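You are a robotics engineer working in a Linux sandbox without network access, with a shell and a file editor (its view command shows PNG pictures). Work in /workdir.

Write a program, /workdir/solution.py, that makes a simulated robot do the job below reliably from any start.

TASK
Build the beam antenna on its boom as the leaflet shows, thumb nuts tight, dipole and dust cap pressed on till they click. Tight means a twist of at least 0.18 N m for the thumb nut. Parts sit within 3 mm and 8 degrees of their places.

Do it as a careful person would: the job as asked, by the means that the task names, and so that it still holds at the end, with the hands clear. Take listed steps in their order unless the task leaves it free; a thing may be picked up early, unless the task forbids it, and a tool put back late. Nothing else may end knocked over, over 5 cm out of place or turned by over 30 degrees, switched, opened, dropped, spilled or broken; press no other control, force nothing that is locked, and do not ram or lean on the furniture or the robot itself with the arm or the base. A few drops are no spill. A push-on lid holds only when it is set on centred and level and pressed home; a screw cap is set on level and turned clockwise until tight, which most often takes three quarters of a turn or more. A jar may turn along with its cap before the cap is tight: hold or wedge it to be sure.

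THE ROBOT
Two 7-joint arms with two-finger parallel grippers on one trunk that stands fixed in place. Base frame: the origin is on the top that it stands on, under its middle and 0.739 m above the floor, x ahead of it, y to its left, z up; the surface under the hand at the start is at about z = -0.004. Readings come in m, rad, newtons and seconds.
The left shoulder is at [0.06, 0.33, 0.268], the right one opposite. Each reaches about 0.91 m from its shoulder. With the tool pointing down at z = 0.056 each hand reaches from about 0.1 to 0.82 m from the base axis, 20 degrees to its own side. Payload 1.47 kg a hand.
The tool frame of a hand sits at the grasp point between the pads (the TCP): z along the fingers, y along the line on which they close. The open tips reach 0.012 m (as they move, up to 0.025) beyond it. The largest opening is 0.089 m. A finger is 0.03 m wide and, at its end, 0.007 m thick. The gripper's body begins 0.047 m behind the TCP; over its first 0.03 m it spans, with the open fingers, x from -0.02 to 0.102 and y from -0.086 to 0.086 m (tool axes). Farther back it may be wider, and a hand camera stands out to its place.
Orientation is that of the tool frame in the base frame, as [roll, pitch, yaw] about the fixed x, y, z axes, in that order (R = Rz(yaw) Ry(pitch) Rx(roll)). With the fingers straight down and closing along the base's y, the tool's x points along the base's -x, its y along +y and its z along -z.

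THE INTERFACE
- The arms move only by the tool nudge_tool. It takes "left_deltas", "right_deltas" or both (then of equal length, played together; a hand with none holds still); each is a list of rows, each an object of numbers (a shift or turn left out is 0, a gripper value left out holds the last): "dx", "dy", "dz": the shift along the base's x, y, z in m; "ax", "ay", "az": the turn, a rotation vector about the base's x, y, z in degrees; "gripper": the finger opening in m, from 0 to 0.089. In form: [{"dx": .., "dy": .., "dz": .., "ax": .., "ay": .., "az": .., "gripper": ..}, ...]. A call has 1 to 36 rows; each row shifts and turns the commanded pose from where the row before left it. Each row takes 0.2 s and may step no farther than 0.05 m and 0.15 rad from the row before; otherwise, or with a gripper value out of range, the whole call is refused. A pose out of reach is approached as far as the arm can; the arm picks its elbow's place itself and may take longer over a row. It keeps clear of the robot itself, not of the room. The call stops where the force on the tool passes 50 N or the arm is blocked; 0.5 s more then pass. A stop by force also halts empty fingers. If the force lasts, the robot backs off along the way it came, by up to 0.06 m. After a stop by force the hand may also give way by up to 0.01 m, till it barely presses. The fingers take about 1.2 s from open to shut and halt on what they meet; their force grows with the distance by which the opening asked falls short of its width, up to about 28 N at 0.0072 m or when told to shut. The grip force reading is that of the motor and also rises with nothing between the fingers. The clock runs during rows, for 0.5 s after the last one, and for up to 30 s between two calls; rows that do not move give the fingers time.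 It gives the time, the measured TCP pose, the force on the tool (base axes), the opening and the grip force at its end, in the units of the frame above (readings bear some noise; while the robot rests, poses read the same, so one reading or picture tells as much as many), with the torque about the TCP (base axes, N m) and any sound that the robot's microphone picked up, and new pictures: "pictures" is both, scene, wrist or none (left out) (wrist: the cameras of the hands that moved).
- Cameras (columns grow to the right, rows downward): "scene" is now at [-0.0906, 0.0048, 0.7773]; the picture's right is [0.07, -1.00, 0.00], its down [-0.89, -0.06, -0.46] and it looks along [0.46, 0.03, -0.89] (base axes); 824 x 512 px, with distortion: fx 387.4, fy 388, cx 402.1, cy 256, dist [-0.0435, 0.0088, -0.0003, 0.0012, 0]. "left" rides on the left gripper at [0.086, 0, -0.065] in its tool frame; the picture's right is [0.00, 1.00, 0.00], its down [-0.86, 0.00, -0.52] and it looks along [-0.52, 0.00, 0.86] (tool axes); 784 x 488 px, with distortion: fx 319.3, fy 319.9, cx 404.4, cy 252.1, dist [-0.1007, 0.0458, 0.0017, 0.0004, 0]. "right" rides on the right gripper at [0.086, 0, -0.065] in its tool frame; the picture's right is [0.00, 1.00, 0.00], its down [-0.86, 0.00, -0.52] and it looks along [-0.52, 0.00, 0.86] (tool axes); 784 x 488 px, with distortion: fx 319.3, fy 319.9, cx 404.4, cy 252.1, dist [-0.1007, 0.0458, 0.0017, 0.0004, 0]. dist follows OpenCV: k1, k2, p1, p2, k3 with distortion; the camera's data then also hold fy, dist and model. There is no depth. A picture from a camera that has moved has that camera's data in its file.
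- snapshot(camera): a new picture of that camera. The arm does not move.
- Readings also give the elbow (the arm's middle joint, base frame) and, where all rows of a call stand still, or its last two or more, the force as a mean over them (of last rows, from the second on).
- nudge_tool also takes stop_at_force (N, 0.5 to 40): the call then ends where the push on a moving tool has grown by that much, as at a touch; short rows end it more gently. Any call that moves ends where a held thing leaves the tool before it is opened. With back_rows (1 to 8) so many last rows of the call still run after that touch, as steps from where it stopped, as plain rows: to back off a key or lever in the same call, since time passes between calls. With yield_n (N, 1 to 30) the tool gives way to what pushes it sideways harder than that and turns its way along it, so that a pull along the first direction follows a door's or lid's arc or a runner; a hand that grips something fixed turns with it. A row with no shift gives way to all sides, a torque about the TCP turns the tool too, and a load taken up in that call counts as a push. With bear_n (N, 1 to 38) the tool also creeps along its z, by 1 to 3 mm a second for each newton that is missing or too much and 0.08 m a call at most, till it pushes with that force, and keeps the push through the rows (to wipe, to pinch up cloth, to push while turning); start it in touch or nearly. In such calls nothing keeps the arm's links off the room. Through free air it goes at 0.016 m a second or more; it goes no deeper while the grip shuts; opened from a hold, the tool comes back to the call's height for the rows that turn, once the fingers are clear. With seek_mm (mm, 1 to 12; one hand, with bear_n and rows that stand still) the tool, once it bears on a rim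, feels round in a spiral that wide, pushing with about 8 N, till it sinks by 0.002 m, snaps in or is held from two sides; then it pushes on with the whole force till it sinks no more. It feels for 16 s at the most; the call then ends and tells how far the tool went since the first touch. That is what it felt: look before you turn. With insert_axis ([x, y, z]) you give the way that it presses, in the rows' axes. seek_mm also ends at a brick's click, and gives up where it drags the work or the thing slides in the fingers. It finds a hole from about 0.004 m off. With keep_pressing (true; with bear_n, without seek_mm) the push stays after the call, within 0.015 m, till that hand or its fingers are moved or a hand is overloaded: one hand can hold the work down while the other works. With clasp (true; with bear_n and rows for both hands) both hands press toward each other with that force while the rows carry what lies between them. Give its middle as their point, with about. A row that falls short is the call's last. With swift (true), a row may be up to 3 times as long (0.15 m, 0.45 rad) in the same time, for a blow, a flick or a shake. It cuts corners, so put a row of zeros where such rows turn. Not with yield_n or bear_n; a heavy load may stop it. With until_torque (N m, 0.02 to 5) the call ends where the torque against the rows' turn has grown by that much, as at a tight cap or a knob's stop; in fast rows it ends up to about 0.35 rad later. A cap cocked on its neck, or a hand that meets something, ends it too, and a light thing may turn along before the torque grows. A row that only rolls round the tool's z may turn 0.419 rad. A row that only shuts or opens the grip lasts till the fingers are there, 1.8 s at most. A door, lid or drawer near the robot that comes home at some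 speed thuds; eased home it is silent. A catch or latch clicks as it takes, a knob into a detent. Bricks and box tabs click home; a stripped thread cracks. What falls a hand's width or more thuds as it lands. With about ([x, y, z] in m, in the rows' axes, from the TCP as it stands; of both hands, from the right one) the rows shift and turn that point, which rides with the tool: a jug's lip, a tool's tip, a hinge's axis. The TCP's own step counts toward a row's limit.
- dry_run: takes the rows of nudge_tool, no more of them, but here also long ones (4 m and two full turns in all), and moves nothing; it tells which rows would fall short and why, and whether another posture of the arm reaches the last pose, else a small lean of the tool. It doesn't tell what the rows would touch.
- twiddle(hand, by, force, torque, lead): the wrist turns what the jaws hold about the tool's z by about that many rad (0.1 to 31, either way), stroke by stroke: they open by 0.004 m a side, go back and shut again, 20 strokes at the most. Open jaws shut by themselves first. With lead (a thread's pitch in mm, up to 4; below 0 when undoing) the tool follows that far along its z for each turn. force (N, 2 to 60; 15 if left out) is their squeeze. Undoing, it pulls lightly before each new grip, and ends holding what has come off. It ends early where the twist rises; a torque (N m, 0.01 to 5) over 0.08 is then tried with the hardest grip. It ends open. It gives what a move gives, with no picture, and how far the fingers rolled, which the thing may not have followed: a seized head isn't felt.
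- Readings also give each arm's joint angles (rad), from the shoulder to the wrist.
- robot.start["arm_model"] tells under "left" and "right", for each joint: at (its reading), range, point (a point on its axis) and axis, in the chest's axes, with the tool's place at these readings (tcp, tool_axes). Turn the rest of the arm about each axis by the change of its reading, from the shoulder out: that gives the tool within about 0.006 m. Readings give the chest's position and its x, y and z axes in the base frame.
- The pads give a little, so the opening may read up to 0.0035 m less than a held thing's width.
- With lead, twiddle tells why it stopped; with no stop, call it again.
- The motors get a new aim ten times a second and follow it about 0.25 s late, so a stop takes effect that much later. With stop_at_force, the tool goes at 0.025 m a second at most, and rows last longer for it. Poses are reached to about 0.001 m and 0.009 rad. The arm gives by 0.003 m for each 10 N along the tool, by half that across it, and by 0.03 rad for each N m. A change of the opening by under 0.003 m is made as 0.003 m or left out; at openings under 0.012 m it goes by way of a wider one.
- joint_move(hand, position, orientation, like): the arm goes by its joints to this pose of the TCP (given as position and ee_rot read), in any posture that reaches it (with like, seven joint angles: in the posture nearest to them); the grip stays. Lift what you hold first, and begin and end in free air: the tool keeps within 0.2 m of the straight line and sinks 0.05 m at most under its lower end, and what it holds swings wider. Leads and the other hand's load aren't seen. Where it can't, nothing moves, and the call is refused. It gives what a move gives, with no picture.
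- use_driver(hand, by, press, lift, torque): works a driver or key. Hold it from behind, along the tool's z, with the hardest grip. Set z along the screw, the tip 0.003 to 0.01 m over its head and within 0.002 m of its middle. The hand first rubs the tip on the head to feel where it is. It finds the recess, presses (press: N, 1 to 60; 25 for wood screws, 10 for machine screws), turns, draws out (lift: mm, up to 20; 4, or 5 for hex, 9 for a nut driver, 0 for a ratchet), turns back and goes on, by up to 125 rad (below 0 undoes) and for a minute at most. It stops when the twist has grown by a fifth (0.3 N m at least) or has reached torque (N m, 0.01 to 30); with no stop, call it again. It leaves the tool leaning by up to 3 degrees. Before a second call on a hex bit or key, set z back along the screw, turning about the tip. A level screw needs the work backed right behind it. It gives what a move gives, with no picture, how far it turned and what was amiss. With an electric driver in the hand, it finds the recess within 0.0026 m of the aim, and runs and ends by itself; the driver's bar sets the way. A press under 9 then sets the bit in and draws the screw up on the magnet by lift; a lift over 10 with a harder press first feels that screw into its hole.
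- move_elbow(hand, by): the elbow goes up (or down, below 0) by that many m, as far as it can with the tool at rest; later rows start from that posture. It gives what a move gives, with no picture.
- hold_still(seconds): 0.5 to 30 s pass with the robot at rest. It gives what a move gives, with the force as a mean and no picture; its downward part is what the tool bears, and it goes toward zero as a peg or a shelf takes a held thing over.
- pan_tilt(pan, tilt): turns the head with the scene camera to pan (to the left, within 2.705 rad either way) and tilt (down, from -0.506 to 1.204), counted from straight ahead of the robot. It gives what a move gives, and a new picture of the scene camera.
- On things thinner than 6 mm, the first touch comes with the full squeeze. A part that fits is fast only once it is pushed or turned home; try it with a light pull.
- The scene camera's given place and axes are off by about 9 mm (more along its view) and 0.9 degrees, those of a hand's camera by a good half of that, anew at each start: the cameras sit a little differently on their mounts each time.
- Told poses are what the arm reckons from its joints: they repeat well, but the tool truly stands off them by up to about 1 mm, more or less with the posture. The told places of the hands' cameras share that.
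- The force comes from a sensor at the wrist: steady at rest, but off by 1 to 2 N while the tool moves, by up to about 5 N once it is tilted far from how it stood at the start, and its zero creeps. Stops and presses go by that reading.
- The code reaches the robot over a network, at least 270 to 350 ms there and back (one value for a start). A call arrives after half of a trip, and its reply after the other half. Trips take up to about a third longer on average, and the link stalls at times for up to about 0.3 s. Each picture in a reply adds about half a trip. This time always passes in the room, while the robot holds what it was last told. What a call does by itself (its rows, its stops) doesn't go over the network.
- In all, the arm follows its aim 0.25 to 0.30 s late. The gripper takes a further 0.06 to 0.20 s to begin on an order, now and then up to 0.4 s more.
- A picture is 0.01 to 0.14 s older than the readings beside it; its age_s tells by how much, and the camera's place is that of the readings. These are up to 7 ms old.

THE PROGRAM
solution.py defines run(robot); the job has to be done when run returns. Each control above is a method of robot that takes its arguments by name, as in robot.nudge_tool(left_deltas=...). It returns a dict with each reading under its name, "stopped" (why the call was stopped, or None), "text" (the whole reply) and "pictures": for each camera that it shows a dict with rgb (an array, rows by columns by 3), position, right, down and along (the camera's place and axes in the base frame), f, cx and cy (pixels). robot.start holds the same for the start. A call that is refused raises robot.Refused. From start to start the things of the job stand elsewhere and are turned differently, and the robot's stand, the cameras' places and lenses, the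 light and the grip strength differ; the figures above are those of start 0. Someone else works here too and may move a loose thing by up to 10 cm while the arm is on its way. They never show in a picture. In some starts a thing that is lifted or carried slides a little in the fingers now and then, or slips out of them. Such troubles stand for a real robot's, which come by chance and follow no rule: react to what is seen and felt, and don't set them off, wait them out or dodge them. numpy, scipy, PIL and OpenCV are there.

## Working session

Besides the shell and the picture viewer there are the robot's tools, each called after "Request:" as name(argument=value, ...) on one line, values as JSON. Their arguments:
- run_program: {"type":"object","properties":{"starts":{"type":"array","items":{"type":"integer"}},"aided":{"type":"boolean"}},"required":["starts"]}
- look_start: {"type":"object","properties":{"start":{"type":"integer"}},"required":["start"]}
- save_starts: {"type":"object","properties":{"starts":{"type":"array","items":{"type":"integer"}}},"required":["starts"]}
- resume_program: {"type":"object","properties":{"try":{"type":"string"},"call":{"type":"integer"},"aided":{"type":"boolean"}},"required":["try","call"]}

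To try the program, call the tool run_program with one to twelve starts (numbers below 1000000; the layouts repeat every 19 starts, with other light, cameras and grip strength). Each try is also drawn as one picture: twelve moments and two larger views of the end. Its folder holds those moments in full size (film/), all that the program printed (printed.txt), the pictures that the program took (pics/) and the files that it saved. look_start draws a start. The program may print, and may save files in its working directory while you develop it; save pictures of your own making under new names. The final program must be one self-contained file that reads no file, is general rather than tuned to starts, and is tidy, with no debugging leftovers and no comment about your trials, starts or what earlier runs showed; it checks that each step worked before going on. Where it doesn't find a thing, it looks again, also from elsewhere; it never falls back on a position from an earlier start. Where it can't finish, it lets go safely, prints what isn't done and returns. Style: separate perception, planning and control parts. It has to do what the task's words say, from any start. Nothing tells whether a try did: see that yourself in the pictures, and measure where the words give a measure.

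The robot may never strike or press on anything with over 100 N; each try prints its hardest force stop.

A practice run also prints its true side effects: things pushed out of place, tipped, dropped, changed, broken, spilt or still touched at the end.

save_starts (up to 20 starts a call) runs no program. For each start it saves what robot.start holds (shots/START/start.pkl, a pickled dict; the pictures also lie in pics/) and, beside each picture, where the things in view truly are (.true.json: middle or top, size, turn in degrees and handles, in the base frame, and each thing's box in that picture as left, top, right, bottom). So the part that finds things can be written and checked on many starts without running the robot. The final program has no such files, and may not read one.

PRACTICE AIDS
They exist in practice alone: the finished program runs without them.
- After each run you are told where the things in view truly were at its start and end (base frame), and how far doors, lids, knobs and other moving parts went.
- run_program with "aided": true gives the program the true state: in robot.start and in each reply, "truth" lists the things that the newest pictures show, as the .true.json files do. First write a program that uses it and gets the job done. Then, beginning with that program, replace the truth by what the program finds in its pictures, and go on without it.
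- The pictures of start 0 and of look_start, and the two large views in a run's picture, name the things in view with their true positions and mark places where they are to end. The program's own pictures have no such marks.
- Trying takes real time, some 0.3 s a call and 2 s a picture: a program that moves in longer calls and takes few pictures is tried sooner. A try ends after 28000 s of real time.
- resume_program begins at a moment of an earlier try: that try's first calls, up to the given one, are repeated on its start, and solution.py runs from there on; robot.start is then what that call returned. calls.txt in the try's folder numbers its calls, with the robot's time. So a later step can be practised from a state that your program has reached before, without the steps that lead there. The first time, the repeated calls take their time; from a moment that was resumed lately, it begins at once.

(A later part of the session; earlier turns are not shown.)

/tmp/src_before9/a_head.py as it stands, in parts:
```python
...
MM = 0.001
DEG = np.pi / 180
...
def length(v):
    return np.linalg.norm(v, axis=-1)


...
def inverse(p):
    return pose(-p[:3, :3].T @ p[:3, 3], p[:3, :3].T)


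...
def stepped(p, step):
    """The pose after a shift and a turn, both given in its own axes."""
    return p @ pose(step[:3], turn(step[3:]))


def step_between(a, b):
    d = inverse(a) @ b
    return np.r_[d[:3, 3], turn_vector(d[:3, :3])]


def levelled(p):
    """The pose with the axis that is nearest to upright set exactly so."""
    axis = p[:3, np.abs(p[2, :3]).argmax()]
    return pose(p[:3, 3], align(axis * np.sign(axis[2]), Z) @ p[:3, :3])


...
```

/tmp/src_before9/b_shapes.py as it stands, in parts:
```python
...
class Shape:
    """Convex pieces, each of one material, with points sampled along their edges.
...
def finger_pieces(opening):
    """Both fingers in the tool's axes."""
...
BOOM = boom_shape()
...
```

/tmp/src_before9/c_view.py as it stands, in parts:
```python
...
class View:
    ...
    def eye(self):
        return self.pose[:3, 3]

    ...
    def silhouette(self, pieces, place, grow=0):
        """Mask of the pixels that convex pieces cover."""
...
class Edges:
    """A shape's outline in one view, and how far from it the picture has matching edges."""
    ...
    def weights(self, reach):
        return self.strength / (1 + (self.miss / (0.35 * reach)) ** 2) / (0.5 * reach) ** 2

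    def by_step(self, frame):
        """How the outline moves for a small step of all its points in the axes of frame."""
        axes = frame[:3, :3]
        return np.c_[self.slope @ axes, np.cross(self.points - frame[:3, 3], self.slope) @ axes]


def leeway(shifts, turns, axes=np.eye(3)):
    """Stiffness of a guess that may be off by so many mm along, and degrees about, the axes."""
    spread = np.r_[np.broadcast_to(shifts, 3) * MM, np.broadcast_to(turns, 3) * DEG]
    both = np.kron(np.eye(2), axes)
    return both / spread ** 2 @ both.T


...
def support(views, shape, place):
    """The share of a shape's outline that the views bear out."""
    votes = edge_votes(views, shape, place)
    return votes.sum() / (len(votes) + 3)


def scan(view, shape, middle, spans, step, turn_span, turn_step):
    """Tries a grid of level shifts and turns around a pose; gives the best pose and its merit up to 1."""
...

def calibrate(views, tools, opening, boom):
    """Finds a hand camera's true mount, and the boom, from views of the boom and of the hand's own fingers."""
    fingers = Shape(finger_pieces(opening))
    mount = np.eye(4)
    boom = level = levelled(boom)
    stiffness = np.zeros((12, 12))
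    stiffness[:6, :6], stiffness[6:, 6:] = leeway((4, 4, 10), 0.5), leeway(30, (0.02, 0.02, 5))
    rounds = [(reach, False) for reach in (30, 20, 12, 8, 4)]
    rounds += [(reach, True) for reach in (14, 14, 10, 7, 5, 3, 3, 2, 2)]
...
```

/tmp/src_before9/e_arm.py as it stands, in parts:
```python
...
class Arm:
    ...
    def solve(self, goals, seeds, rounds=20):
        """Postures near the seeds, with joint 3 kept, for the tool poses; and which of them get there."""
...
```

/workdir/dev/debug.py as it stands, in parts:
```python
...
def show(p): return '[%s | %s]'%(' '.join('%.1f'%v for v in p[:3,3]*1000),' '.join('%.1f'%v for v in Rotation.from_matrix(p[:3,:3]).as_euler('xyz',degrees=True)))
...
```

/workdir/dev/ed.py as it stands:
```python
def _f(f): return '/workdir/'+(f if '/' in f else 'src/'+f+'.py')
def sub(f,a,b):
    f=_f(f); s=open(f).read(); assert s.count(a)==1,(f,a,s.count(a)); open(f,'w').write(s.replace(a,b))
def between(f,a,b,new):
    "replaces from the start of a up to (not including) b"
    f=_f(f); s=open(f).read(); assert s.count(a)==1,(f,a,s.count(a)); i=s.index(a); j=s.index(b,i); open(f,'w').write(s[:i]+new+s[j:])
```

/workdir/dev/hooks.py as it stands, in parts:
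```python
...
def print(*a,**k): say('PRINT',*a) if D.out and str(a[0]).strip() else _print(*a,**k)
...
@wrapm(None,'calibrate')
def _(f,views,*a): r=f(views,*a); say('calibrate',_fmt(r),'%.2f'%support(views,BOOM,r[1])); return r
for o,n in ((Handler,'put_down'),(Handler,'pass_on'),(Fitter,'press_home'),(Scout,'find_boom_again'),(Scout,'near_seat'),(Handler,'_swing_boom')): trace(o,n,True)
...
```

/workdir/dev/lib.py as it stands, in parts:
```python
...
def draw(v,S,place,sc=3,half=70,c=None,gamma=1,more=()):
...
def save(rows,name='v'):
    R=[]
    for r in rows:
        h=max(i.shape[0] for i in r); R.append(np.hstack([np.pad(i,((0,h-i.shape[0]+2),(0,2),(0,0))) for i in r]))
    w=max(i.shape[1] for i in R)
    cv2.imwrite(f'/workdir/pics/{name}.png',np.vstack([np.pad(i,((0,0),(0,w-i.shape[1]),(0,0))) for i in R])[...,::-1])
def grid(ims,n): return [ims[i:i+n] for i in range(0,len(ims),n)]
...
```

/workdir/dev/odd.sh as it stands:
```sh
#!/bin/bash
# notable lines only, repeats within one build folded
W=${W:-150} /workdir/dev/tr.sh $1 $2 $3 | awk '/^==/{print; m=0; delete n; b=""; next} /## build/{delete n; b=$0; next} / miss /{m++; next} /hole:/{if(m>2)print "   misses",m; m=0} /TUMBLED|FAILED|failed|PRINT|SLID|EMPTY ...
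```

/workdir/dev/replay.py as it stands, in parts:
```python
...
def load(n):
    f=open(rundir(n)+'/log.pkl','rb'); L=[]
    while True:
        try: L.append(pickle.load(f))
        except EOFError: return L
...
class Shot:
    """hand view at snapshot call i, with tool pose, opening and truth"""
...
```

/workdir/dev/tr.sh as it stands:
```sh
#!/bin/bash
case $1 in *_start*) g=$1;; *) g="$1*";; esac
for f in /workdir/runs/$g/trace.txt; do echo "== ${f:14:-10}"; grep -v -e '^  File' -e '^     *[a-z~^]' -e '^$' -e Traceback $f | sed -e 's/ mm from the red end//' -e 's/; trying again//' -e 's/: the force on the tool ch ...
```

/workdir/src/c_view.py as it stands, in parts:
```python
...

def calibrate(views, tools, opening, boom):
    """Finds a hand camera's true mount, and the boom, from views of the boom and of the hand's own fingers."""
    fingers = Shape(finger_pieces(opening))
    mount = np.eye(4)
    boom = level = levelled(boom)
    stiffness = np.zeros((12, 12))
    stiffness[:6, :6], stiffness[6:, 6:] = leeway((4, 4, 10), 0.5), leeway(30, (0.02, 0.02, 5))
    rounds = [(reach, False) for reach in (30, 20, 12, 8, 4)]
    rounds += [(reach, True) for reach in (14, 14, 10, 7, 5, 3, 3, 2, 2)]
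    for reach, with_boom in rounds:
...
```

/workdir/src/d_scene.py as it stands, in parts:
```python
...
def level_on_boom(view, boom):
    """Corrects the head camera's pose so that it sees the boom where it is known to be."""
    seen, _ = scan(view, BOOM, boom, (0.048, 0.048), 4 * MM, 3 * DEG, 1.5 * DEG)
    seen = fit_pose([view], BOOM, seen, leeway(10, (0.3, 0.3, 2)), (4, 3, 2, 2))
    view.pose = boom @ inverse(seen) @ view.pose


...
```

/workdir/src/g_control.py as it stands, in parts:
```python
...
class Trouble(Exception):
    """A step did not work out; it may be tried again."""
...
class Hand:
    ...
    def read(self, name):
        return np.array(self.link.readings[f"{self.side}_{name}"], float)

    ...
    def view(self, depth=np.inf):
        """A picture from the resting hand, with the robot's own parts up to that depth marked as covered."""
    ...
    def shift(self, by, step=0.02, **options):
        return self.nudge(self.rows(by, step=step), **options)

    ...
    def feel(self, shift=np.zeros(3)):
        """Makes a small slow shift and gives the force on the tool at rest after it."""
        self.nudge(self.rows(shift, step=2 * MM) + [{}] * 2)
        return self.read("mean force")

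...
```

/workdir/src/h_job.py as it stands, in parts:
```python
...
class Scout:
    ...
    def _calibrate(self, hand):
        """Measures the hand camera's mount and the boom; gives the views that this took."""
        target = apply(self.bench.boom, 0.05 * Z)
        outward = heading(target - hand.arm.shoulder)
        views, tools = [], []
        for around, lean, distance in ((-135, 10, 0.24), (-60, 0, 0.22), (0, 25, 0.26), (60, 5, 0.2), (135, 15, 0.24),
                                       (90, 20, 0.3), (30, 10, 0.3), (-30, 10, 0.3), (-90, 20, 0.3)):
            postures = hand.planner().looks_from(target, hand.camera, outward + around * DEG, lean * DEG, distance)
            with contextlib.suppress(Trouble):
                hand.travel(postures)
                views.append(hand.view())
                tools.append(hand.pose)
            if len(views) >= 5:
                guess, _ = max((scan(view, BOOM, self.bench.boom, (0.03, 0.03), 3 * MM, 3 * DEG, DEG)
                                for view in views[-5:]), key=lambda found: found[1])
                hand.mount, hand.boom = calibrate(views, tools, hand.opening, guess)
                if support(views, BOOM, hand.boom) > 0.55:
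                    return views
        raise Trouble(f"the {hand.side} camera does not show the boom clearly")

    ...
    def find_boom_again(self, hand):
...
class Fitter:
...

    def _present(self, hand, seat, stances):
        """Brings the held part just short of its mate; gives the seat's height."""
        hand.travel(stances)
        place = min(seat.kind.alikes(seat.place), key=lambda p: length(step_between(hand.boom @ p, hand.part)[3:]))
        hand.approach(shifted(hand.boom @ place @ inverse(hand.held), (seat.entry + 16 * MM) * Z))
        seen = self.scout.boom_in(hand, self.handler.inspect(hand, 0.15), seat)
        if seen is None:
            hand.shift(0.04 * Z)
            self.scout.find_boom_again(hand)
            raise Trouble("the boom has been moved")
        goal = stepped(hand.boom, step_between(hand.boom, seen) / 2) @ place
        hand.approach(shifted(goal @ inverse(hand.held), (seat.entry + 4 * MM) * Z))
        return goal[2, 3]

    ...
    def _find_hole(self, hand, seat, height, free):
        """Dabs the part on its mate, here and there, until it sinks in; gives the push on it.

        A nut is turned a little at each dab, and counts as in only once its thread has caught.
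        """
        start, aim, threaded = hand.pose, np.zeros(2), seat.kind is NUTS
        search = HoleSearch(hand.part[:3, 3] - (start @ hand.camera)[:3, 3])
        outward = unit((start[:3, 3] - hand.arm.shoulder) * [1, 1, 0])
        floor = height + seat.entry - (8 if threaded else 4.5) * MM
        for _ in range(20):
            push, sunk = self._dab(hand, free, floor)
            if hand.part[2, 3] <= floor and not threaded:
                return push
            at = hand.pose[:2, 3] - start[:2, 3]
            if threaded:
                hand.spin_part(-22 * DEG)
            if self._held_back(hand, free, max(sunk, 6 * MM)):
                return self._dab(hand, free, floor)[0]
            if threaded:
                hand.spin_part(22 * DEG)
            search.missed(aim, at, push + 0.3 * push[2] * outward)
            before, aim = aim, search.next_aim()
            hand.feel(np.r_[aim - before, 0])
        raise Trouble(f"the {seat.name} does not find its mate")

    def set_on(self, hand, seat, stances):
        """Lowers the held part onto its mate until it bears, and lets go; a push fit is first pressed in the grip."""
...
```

```bash
cd /workdir/dev; cat > t_cal.py <<'E'
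from replay import *
def calviews(n,side,L=None):
    L=L or load(n)
    snaps=[i for i in range(1,70) if L[i][0]=='snapshot' and L[i][1]['camera']==side][:5]
    sh=[Shot(n,i,L) for i in snaps]
    for s in sh: s.view.pose=s.view.told
    return [s.view for s in sh],[s.tool for s in sh],sh[0].opening,sh[0].boom
if __name__=='__main__':
    n='045_start217'
    views,tools,op,boom=calviews(n,'right'); lb=calviews(n,'left')[3]
    G=[scan(view, BOOM, lb, (0.03, 0.03), 3 * MM, 3 * DEG, DEG) for view in views]
    for g,m in G+[(lb,0)]:
        for v in views: v.pose=v.told
        mount,b=calibrate(views,tools,op,g); print(show(g),round(m,2),'->',show(mount),show(b),round(support(views,BOOM,b),2))
    mount,b=calibrate(views,tools,op,max(G,key=lambda g:g[1])[0])
    fingers=Shape(finger_pieces(op))
    ims=[]
    for v,t in zip(views,tools):
        v.blocked[:]=0
        ims.append(draw(v,BOOM,b,0.9,(392,244),(392,244),more=[(fingers,t)]))
    save(grid(ims,2))
E
python3 t_cal.py; grep -h calibrate ../runs/0{27,28,31,33,45}*/trace.txt | awk '{print $NF}' | sort | uniq -c | tr '\n' ';'
```

```text
  0    0 calibrate [1.7 -5.4 15.8 | 0.3 0.1 0.4] [341.0 85.5 -1.3 | 0.0 0.0 -87.7] 0.66
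[340.3 98.0 -3.2 | 0.0 0.1 -87.9] 0.59 -> [1.7 -5.4 15.8 | 0.3 0.1 0.4] [341.0 85.5 -1.3 | 0.0 0.0 -87.7] 0.66
  0    0 calibrate [-1.5 11.1 -8.4 | 0.9 0.8 -0.9] [332.8 89.8 15.8 | -0.0 0.0 -86.2] 0.25
[328.3 92.0 -3.2 | 0.0 0.1 -86.9] 0.49 -> [-1.5 11.1 -8.4 | 0.9 0.8 -0.9] [332.8 89.8 15.8 | -0.0 0.0 -86.2] 0.25
  0    0 calibrate [1.4 -5.6 15.6 | 0.3 0.1 0.2] [341.3 79.4 -1.3 | 0.0 0.1 -87.4] 0.87
[334.3 83.0 -3.2 | 0.0 0.1 -87.9] 0.54 -> [1.4 -5.6 15.6 | 0.3 0.1 0.2] [341.3 79.4 -1.3 | 0.0 0.1 -87.4] 0.87
  0    0 calibrate [1.4 -5.6 15.6 | 0.3 0.1 0.2] [341.3 79.4 -1.3 | 0.0 0.1 -87.5] 0.87
[343.3 83.0 -3.2 | 0.0 0.1 -87.9] 0.48 -> [1.4 -5.6 15.6 | 0.3 0.1 0.2] [341.3 79.4 -1.3 | 0.0 0.1 -87.5] 0.87
  0    0 calibrate [4.6 -3.6 13.6 | 0.6 -0.9 1.3] [346.2 93.8 -15.7 | 0.0 -0.0 -88.6] 0.15
[349.3 98.0 -3.2 | 0.0 0.1 -86.9] 0.56 -> [4.6 -3.6 13.6 | 0.6 -0.9 1.3] [346.2 93.8 -15.7 | 0.0 -0.0 -88.6] 0.15
  0    0 calibrate [1.4 -5.6 15.6 | 0.3 0.1 0.2] [341.3 79.4 -1.3 | 0.0 0.1 -87.5] 0.87
[340.3 80.0 -3.2 | 0.0 0.1 -86.9] 0 -> [1.4 -5.6 15.6 | 0.3 0.1 0.2] [341.3 79.4 -1.3 | 0.0 0.1 -87.5] 0.87
  0    0 calibrate [1.7 -5.4 15.8 | 0.3 0.1 0.4] [341.0 85.5 -1.3 | 0.0 0.0 -87.7] 0.66
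      1 0.66;      2 0.81;      3 0.82;      8 0.83;     12 0.84;      5 0.85;      8 0.86;     16 0.87;     17 0.88;     18 0.89;     10 0.90;      1 0.91;      1 0.92;
```

View /workdir/pics/v.png

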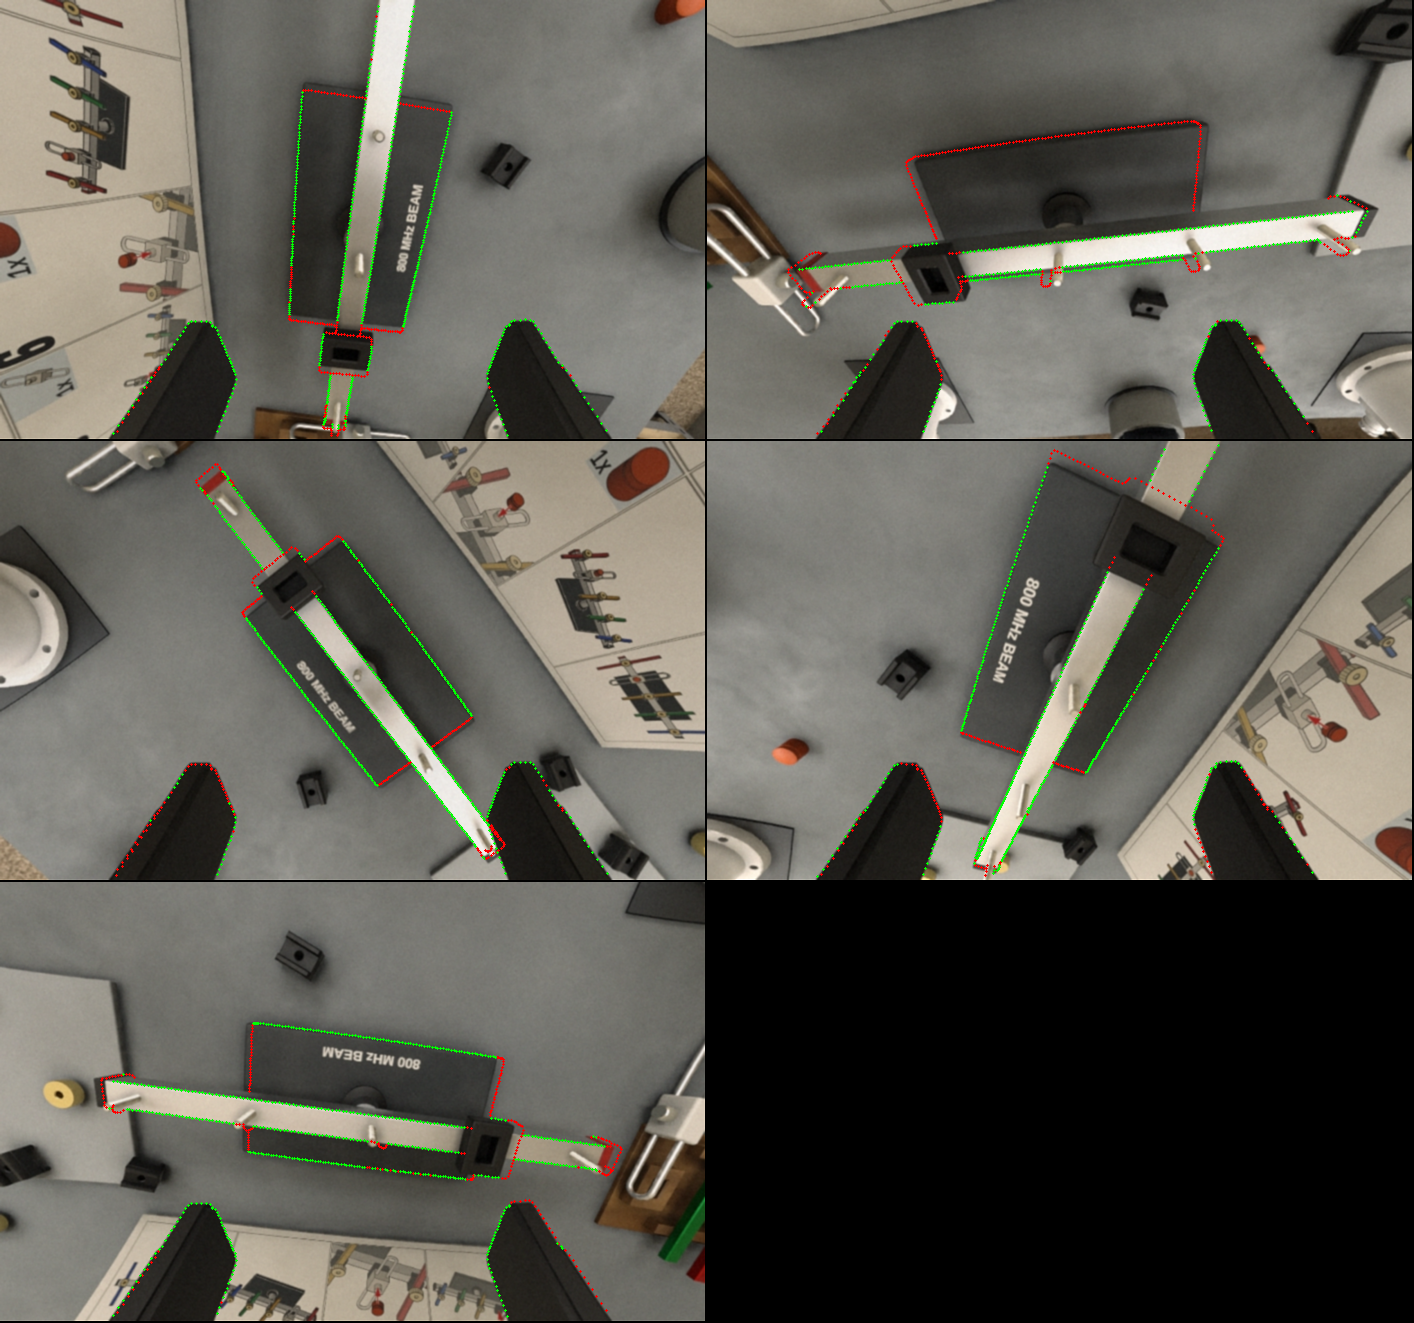

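```bash
cd /workdir/dev; cat > /tmp/e.py <<'E'
import sys; sys.path.insert(0,'/workdir/dev')
from ed import *
s=open('/workdir/src/c_view.py').read()
i=s.index('def calibrate(')
s=s[:i]+'''def fit_mount(views, tools, fingers, mount, boom, reaches):
    """Moves a hand camera on its mount until the views fit the hand's fingers, and the boom too if a guess is given."""
    place = level = np.eye(4) if boom is None else levelled(boom)
    stiffness = np.zeros((12, 12))
    stiffness[:6, :6], stiffness[6:, 6:] = leeway((4, 4, 10), 0.5), leeway(30, (0.02, 0.02, 5))
    for reach in reaches:
        normal = stiffness.copy()
        push = -stiffness @ np.r_[step_between(np.eye(4), mount), step_between(level, place)]
        for view, tool in zip(views, tools):
            view.pose = view.told @ mount
            view.blocked[:] = 0
            edges = Edges(view, fingers, tool, reach if boom is None else min(reach, 3))
            terms = [(edges, np.c_[-edges.by_step(view.pose), np.zeros((len(edges.miss), 6))], 0.3)]
            if boom is not None:
                view.blocked = view.silhouette(fingers.pieces, tool, 6)
                edges = Edges(view, BOOM, place, reach)
                terms.append((edges, np.c_[-edges.by_step(view.pose), edges.by_step(place)], 1.0))
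            for edges, slope, share in terms:
                weighted = slope.T * edges.weights(reach) * share
                normal += weighted @ slope
                push += weighted @ edges.miss
        step = np.linalg.solve(normal, push)
        mount, place = stepped(mount, step[:6]), stepped(place, step[6:])
    return mount, place


def calibrate(views, tools, opening, around):
    """A hand camera's true mount, the boom near a pose, and how well the views, which are corrected, bear both out."""
    def merit(fit):
        for view, tool in zip(views, tools):
            view.pose = view.told @ fit[0]
            view.blocked = view.silhouette(fingers.pieces, tool, 6)
        return support(views, BOOM, fit[1])

    fingers, reaches = Shape(finger_pieces(opening)), (14, 14, 10, 7, 5, 3, 3, 2, 2)
    best = fit_mount(views, tools, fingers, np.eye(4), None, (45, 30, 30, 20, 12, 8, 4))[0], around
    for span, step in ((0.03, 3 * MM), (0.012, 2 * MM)):
        merit(best)
        guesses = [scan(view, BOOM, best[1], (span, span), step, 3 * DEG, DEG)[0] for view in views] + [best[1]]
        best = max((fit_mount(views, tools, fingers, best[0], guess, reaches) for guess in guesses), key=merit)
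    return *best, merit(best)
'''
open('/workdir/src/c_view.py','w').write(s)
sub('h_job','''                guess, _ = max((scan(view, BOOM, self.bench.boom, (0.03, 0.03), 3 * MM, 3 * DEG, DEG)
                                for view in views[-5:]), key=lambda found: found[1])
                hand.mount, hand.boom = calibrate(views, tools, hand.opening, guess)
                if support(views, BOOM, hand.boom) > 0.55:
''','''                hand.mount, hand.boom, merit = calibrate(views, tools, hand.opening, self.bench.boom)
                if merit > 1 - 0.05 * len(views):
''')
E
cp -r ../src /tmp/src_before10; python3 /tmp/e.py
sed -i "s/def _(f,views,\*a): r=f(views,\*a); say('calibrate',_fmt(r),'%.2f'%support(views,BOOM,r\[1\])); return r/def _(f,views,*a): r=f(views,*a); say('calibrate',_fmt(r)); return r/" hooks.py
cat > t_cal2.py <<'E'
from t_cal import *
lib.say=lambda *a:None
runs=[os.path.basename(os.path.dirname(f)) for f in sorted(glob.glob('/workdir/runs/0[34]*/log.pkl'))]
runs=[r for r in runs if int(r[:3]) in (31,45)][int(sys.argv[1])::2]
rng=np.random.default_rng(int(sys.argv[1]))
for n in runs:
    L=load(n); out=[n]
    for side in ('left','right'):
        views,tools,op,boom=calviews(n,side,L); told=[v.told for v in views]
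        t=time.time(); m0,b0,s0=calibrate(views,tools,op,boom); dt=time.time()-t
        out+=['|',side[0],'%.2f'%s0,'d%.1f'%(length(b0[:3,3]-boom[:3,3])/MM)]
        for k in range(2):
            m=stepped(np.eye(4),rng.normal(size=6)*np.r_[5*MM,5*MM,15*MM,.7*DEG,.7*DEG,.7*DEG])
            for v,t in zip(views,told): v.told=t@m0@inverse(m); v.pose=v.told
            ar=stepped(b0,rng.normal(size=6)*np.r_[14*MM,14*MM,6*MM,0,0,1.2*DEG])
            m1,b1,s1=calibrate(views,tools,op,ar); e=length(b1[:3,3]-b0[:3,3])/MM
            out+=['%.1f'%e if e<0.5 else 'BAD %.1f %.2f m%s a%s'%(e,s1,(m[:3,3]/MM).round(),((ar-b0)[:3,3]/MM).round())]
    print(*out,'%.1fs'%dt,flush=True)
E
(timeout 560 python3 t_cal2.py 0 > /tmp/l0.txt & timeout 560 python3 t_cal2.py 1 > /tmp/l1.txt; wait) 2>&1 | tail; sort /tmp/l0.txt /tmp/l1.txt
```

```text
031_start106 | l 0.86 d0.0 0.0 0.0 | r 0.87 d0.0 0.0 0.0 3.8s
031_start107 | l 0.90 d0.0 0.0 0.0 | r 0.89 d0.0 0.0 0.0 3.6s
031_start76 | l 0.87 d0.0 0.0 0.0 | r 0.86 d0.0 0.0 0.0 3.6s
031_start77 | l 0.88 d0.0 0.0 0.0 | r 0.89 d0.0 0.0 0.0 3.6s
031_start79 | l 0.85 d0.0 0.0 0.0 | r 0.82 d0.0 0.0 0.0 3.7s
031_start80 | l 0.89 d0.0 0.0 0.0 | r 0.87 d0.0 BAD 27.4 0.13 m[  8.  -8. -37.] a[ 5. 19. -5.] 0.0 3.9s
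031_start81 | l 0.85 d0.0 0.0 0.0 | r 0.88 d0.0 0.0 0.0 3.7s
031_start84 | l 0.89 d0.0 0.0 0.3 | r 0.83 d0.0 0.0 0.0 3.8s
031_start90 | l 0.89 d0.0 0.0 0.0 | r 0.90 d0.0 0.0 0.0 3.7s
031_start92 | l 0.90 d0.0 0.0 0.0 | r 0.87 d0.0 0.0 0.0 3.6s
031_start93 | l 0.89 d0.0 0.0 0.0 | r 0.90 d0.0 0.0 0.0 3.7s
031_start94 | l 0.87 d0.0 0.0 0.0 | r 0.87 d0.0 0.0 0.0 3.7s
045_start212 | l 0.87 d0.0 0.0 0.0 | r 0.87 d0.0 0.0 0.0 3.8s
045_start213 | l 0.90 d0.0 0.0 0.0 | r 0.89 d0.0 0.0 0.0 3.6s
045_start214 | l 0.83 d0.0 0.0 0.0 | r 0.83 d0.0 0.0 0.0 3.8s
045_start215 | l 0.81 d0.0 0.0 0.0 | r 0.87 d0.0 0.0 0.0 3.7s
045_start216 | l 0.90 d0.0 0.0 0.0 | r 0.89 d0.0 0.0 0.0 3.6s
045_start217 | l 0.83 d0.0 0.0 0.0 | r 0.87 d6.1 0.1 0.0 3.5s
045_start218 | l 0.92 d0.0 0.0 0.0 | r 0.88 d0.0 0.0 0.0 3.8s
045_start219 | l 0.87 d0.0 0.0 0.0 | r 0.87 d0.0 0.0 0.0 3.8s
045_start220 | l 0.90 d0.0 0.0 0.0 | r 0.84 d0.0 0.0 0.0 3.6s
045_start221 | l 0.83 d0.0 0.0 0.0 | r 0.84 d0.0 0.0 0.0 3.8s
045_start222 | l 0.87 d0.0 0.0 0.0 | r 0.85 d0.0 0.0 0.0 3.7s
045_start536 | l 0.88 d0.0 0.0 0.0 | r 0.89 d0.0 0.0 0.0 3.7s
```

```bash
cd /workdir/dev; grep -h calibrate ../runs/0{2,3,4}*/trace.txt | tr -d '[]|' | awk '{print $4,$5,$6,$7,$8,$9}' | python3 -c "
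import sys,numpy as np
a=np.array([[float(x) for x in l.split()] for l in sys.stdin]); print(len(a),a.std(0),abs(a).max(0))"
python3 - <<'E'
import sys; sys.path.insert(0,'/workdir/dev')
from ed import *
sub('c_view','''    for span, step in ((0.03, 3 * MM), (0.012, 2 * MM)):
        merit(best)
        guesses = [scan(view, BOOM, best[1], (span, span), step, 3 * DEG, DEG)[0] for view in views] + [best[1]]
        best = max((fit_mount(views, tools, fingers, best[0], guess, reaches) for guess in guesses), key=merit)
    return *best, merit(best)
''','''    for span, step in ((0.056, 4 * MM), (0.012, 2 * MM)):
        guesses = [scan(view, BOOM, boom, (span, span), step, 4 * DEG, DEG)[0] for view in corrected(mount)] + [boom]
        fits = [fit_mount(views, tools, fingers, mount, guess, (14, 14, 10, 7, 5, 3, 3, 2, 2)) for guess in guesses]
        mount, boom = max(fits, key=lambda fit: support(corrected(fit[0]), BOOM, fit[1]))
    return mount, boom, support(corrected(mount), BOOM, boom)
''')
sub('c_view','''    def merit(fit):
        for view, tool in zip(views, tools):
            view.pose = view.told @ fit[0]
            view.blocked = view.silhouette(fingers.pieces, tool, 6)
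        return support(views, BOOM, fit[1])

    fingers, reaches = Shape(finger_pieces(opening)), (14, 14, 10, 7, 5, 3, 3, 2, 2)
    best = fit_mount(views, tools, fingers, np.eye(4), None, (45, 30, 30, 20, 12, 8, 4))[0], around
''','''    def corrected(by):
        for view, tool in zip(views, tools):
            view.pose = view.told @ by
            view.blocked = view.silhouette(fingers.pieces, tool, 6)
        return views

    fingers = Shape(finger_pieces(opening))
    mount, _ = fit_mount(views, tools, fingers, np.eye(4), None, (45, 30, 30, 20, 12, 8, 4))
''')
sub('c_view','''def calibrate(views, tools, opening, around):
    """A hand camera's true mount, the boom near a pose, and how well the views, which are corrected, bear both out."""''','''def calibrate(views, tools, opening, boom):
    """A hand camera's true mount, the boom near a guess, and how well the views, which it corrects, bear both out."""''')
sub('d_scene',"scan(view, BOOM, boom, (0.048, 0.048), 4 * MM, 3 * DEG, 1.5 * DEG)","scan(view, BOOM, boom, (0.064, 0.064), 4 * MM, 4.5 * DEG, 1.5 * DEG)")
E
sed -i 's/14\*MM,14\*MM,6\*MM,0,0,1.2\*DEG/22*MM,22*MM,7*MM,0,0,1.5*DEG/; s/in (31,45)/in (28,45)/' t_cal2.py
(timeout 570 python3 t_cal2.py 0 > /tmp/l0.txt & timeout 570 python3 t_cal2.py 1 > /tmp/l1.txt; wait) 2>&1 | tail; sort /tmp/l0.txt /tmp/l1.txt
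```

```text
177 [3.17765719 3.06853795 5.79511517 0.28975396 0.2993476  0.36628736] [ 8.7  9.  18.4  0.9  0.9  1.1]
045_start212 | l 0.87 d0.0 0.0 0.0 | r 0.87 d0.0 0.0 0.0 4.0s
045_start213 | l 0.90 d0.0 0.0 0.0 | r 0.89 d0.0 0.1 0.0 3.9s
045_start214 | l 0.83 d0.0 0.0 0.0 | r 0.83 d0.0 0.0 0.0 4.1s
045_start215 | l 0.81 d0.0 0.0 0.0 | r 0.87 d0.0 0.0 0.0 3.9s
045_start216 | l 0.90 d0.0 0.0 0.0 | r 0.89 d0.0 0.0 0.0 4.2s
045_start217 | l 0.83 d0.0 0.0 0.0 | r 0.87 d6.1 BAD 34.2 0.40 m[  8.  -8. -37.] a[12. 28. -6.] 0.0 3.9s
045_start218 | l 0.92 d0.0 0.0 0.0 | r 0.88 d0.0 0.0 0.0 4.1s
045_start219 | l 0.87 d0.0 0.0 0.0 | r 0.87 d0.0 0.0 0.0 4.1s
045_start220 | l 0.90 d0.0 0.0 0.0 | r 0.84 d0.0 0.0 0.0 3.9s
045_start221 | l 0.83 d0.0 0.0 0.0 | r 0.84 d0.0 0.0 0.1 4.0s
045_start222 | l 0.87 d0.0 0.0 0.0 | r 0.85 d0.0 0.0 0.0 4.3s
045_start536 | l 0.88 d0.0 0.0 0.0 | r 0.89 d0.0 0.0 0.0 4.1s
```

```bash
cd /workdir; python3 - <<'E'
import sys; sys.path.insert(0,'/workdir/dev')
from ed import *
sub('h_job','''        if seen is None:
            hand.shift(0.04 * Z)
            self.scout.find_boom_again(hand)
            raise Trouble("the boom has been moved")
''','''        if seen is None:
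            self._measure_anew(hand)
            raise Trouble("the boom has been moved")
''')
sub('h_job','''            hand.feel(np.r_[aim - before, 0])
        raise Trouble(f"the {seat.name} does not find its mate")
''','''            hand.feel(np.r_[aim - before, 0])
        self._measure_anew(hand)
        raise Trouble(f"the {seat.name} does not find its mate")
''')
sub('h_job','''    def _present(self, hand, seat, stances):
''','''    def _measure_anew(self, hand):
        hand.shift(0.04 * Z)
        self.scout.find_boom_again(hand)

    def _present(self, hand, seat, stances):
''')
E
dev/odd.sh 045 | cut -c1-170 | tail -n +150 | grep -v "inspect SLID" | awk '/## build/{b=$0;next}{if(b)print b; b=""; print}'
```

```text
433 730 ## build blue element 356
452 765 ## put_down left
477 813 ## put_down left
533 916 ## build thumb nut 31
565 983 ## put_down left
788 1949 ## build dipole 106
813 1996 PRINT the dipole slipped out of the fingers
885 2108 ## build dust cap 106
940 2196 PRINT The antenna is built.
940 2196 END cpu 109
== 045_start220
686 1678 ## build dust cap 106
744 1768 PRINT The antenna is built.
744 1768 END cpu 69
== 045_start221
684 1710 ## build dust cap 106
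745 1808 PRINT The antenna is built.
745 1808 END cpu 64
== 045_start222
   misses 3
715 1719 ## build dust cap 106
773 1817 PRINT The antenna is built.
773 1817 END cpu 70
== 045_start536
264 439 ## build gold element 186
284 474 ## put_down left
369 618 ## build blue element 356
389 654 ## put_down left
411 696 > {'stop_at_force': 8} z59.6 F [-0.1, 0.4, 0.2] stopped in row 7 (left hand): the held thing left the tool
417 704 PRINT the blue element slipped out of the fingers
424 713 identify blue element [403.0 435.8 4.3 | -54.9 -90.0 -71.9] 0.95 err [ 0. -0.2 -1.7] yaw -127.0 tilt 90
438 738 ## pass_on left
713 1796 ## build dipole 106
721 1810 identify dipole [322.4 234.4 21.2 | 132.6 90.0 41.7] 0.68 err [ 0.4 -0.6 0.2] yaw -25.0 tilt 90
734 1837 ## pass_on left
801 1946 ## build dust cap 106
859 2038 ## press_home right dust cap 106 mm fr
898 2100 PRINT The antenna is built.
898 2100 END cpu 84
```

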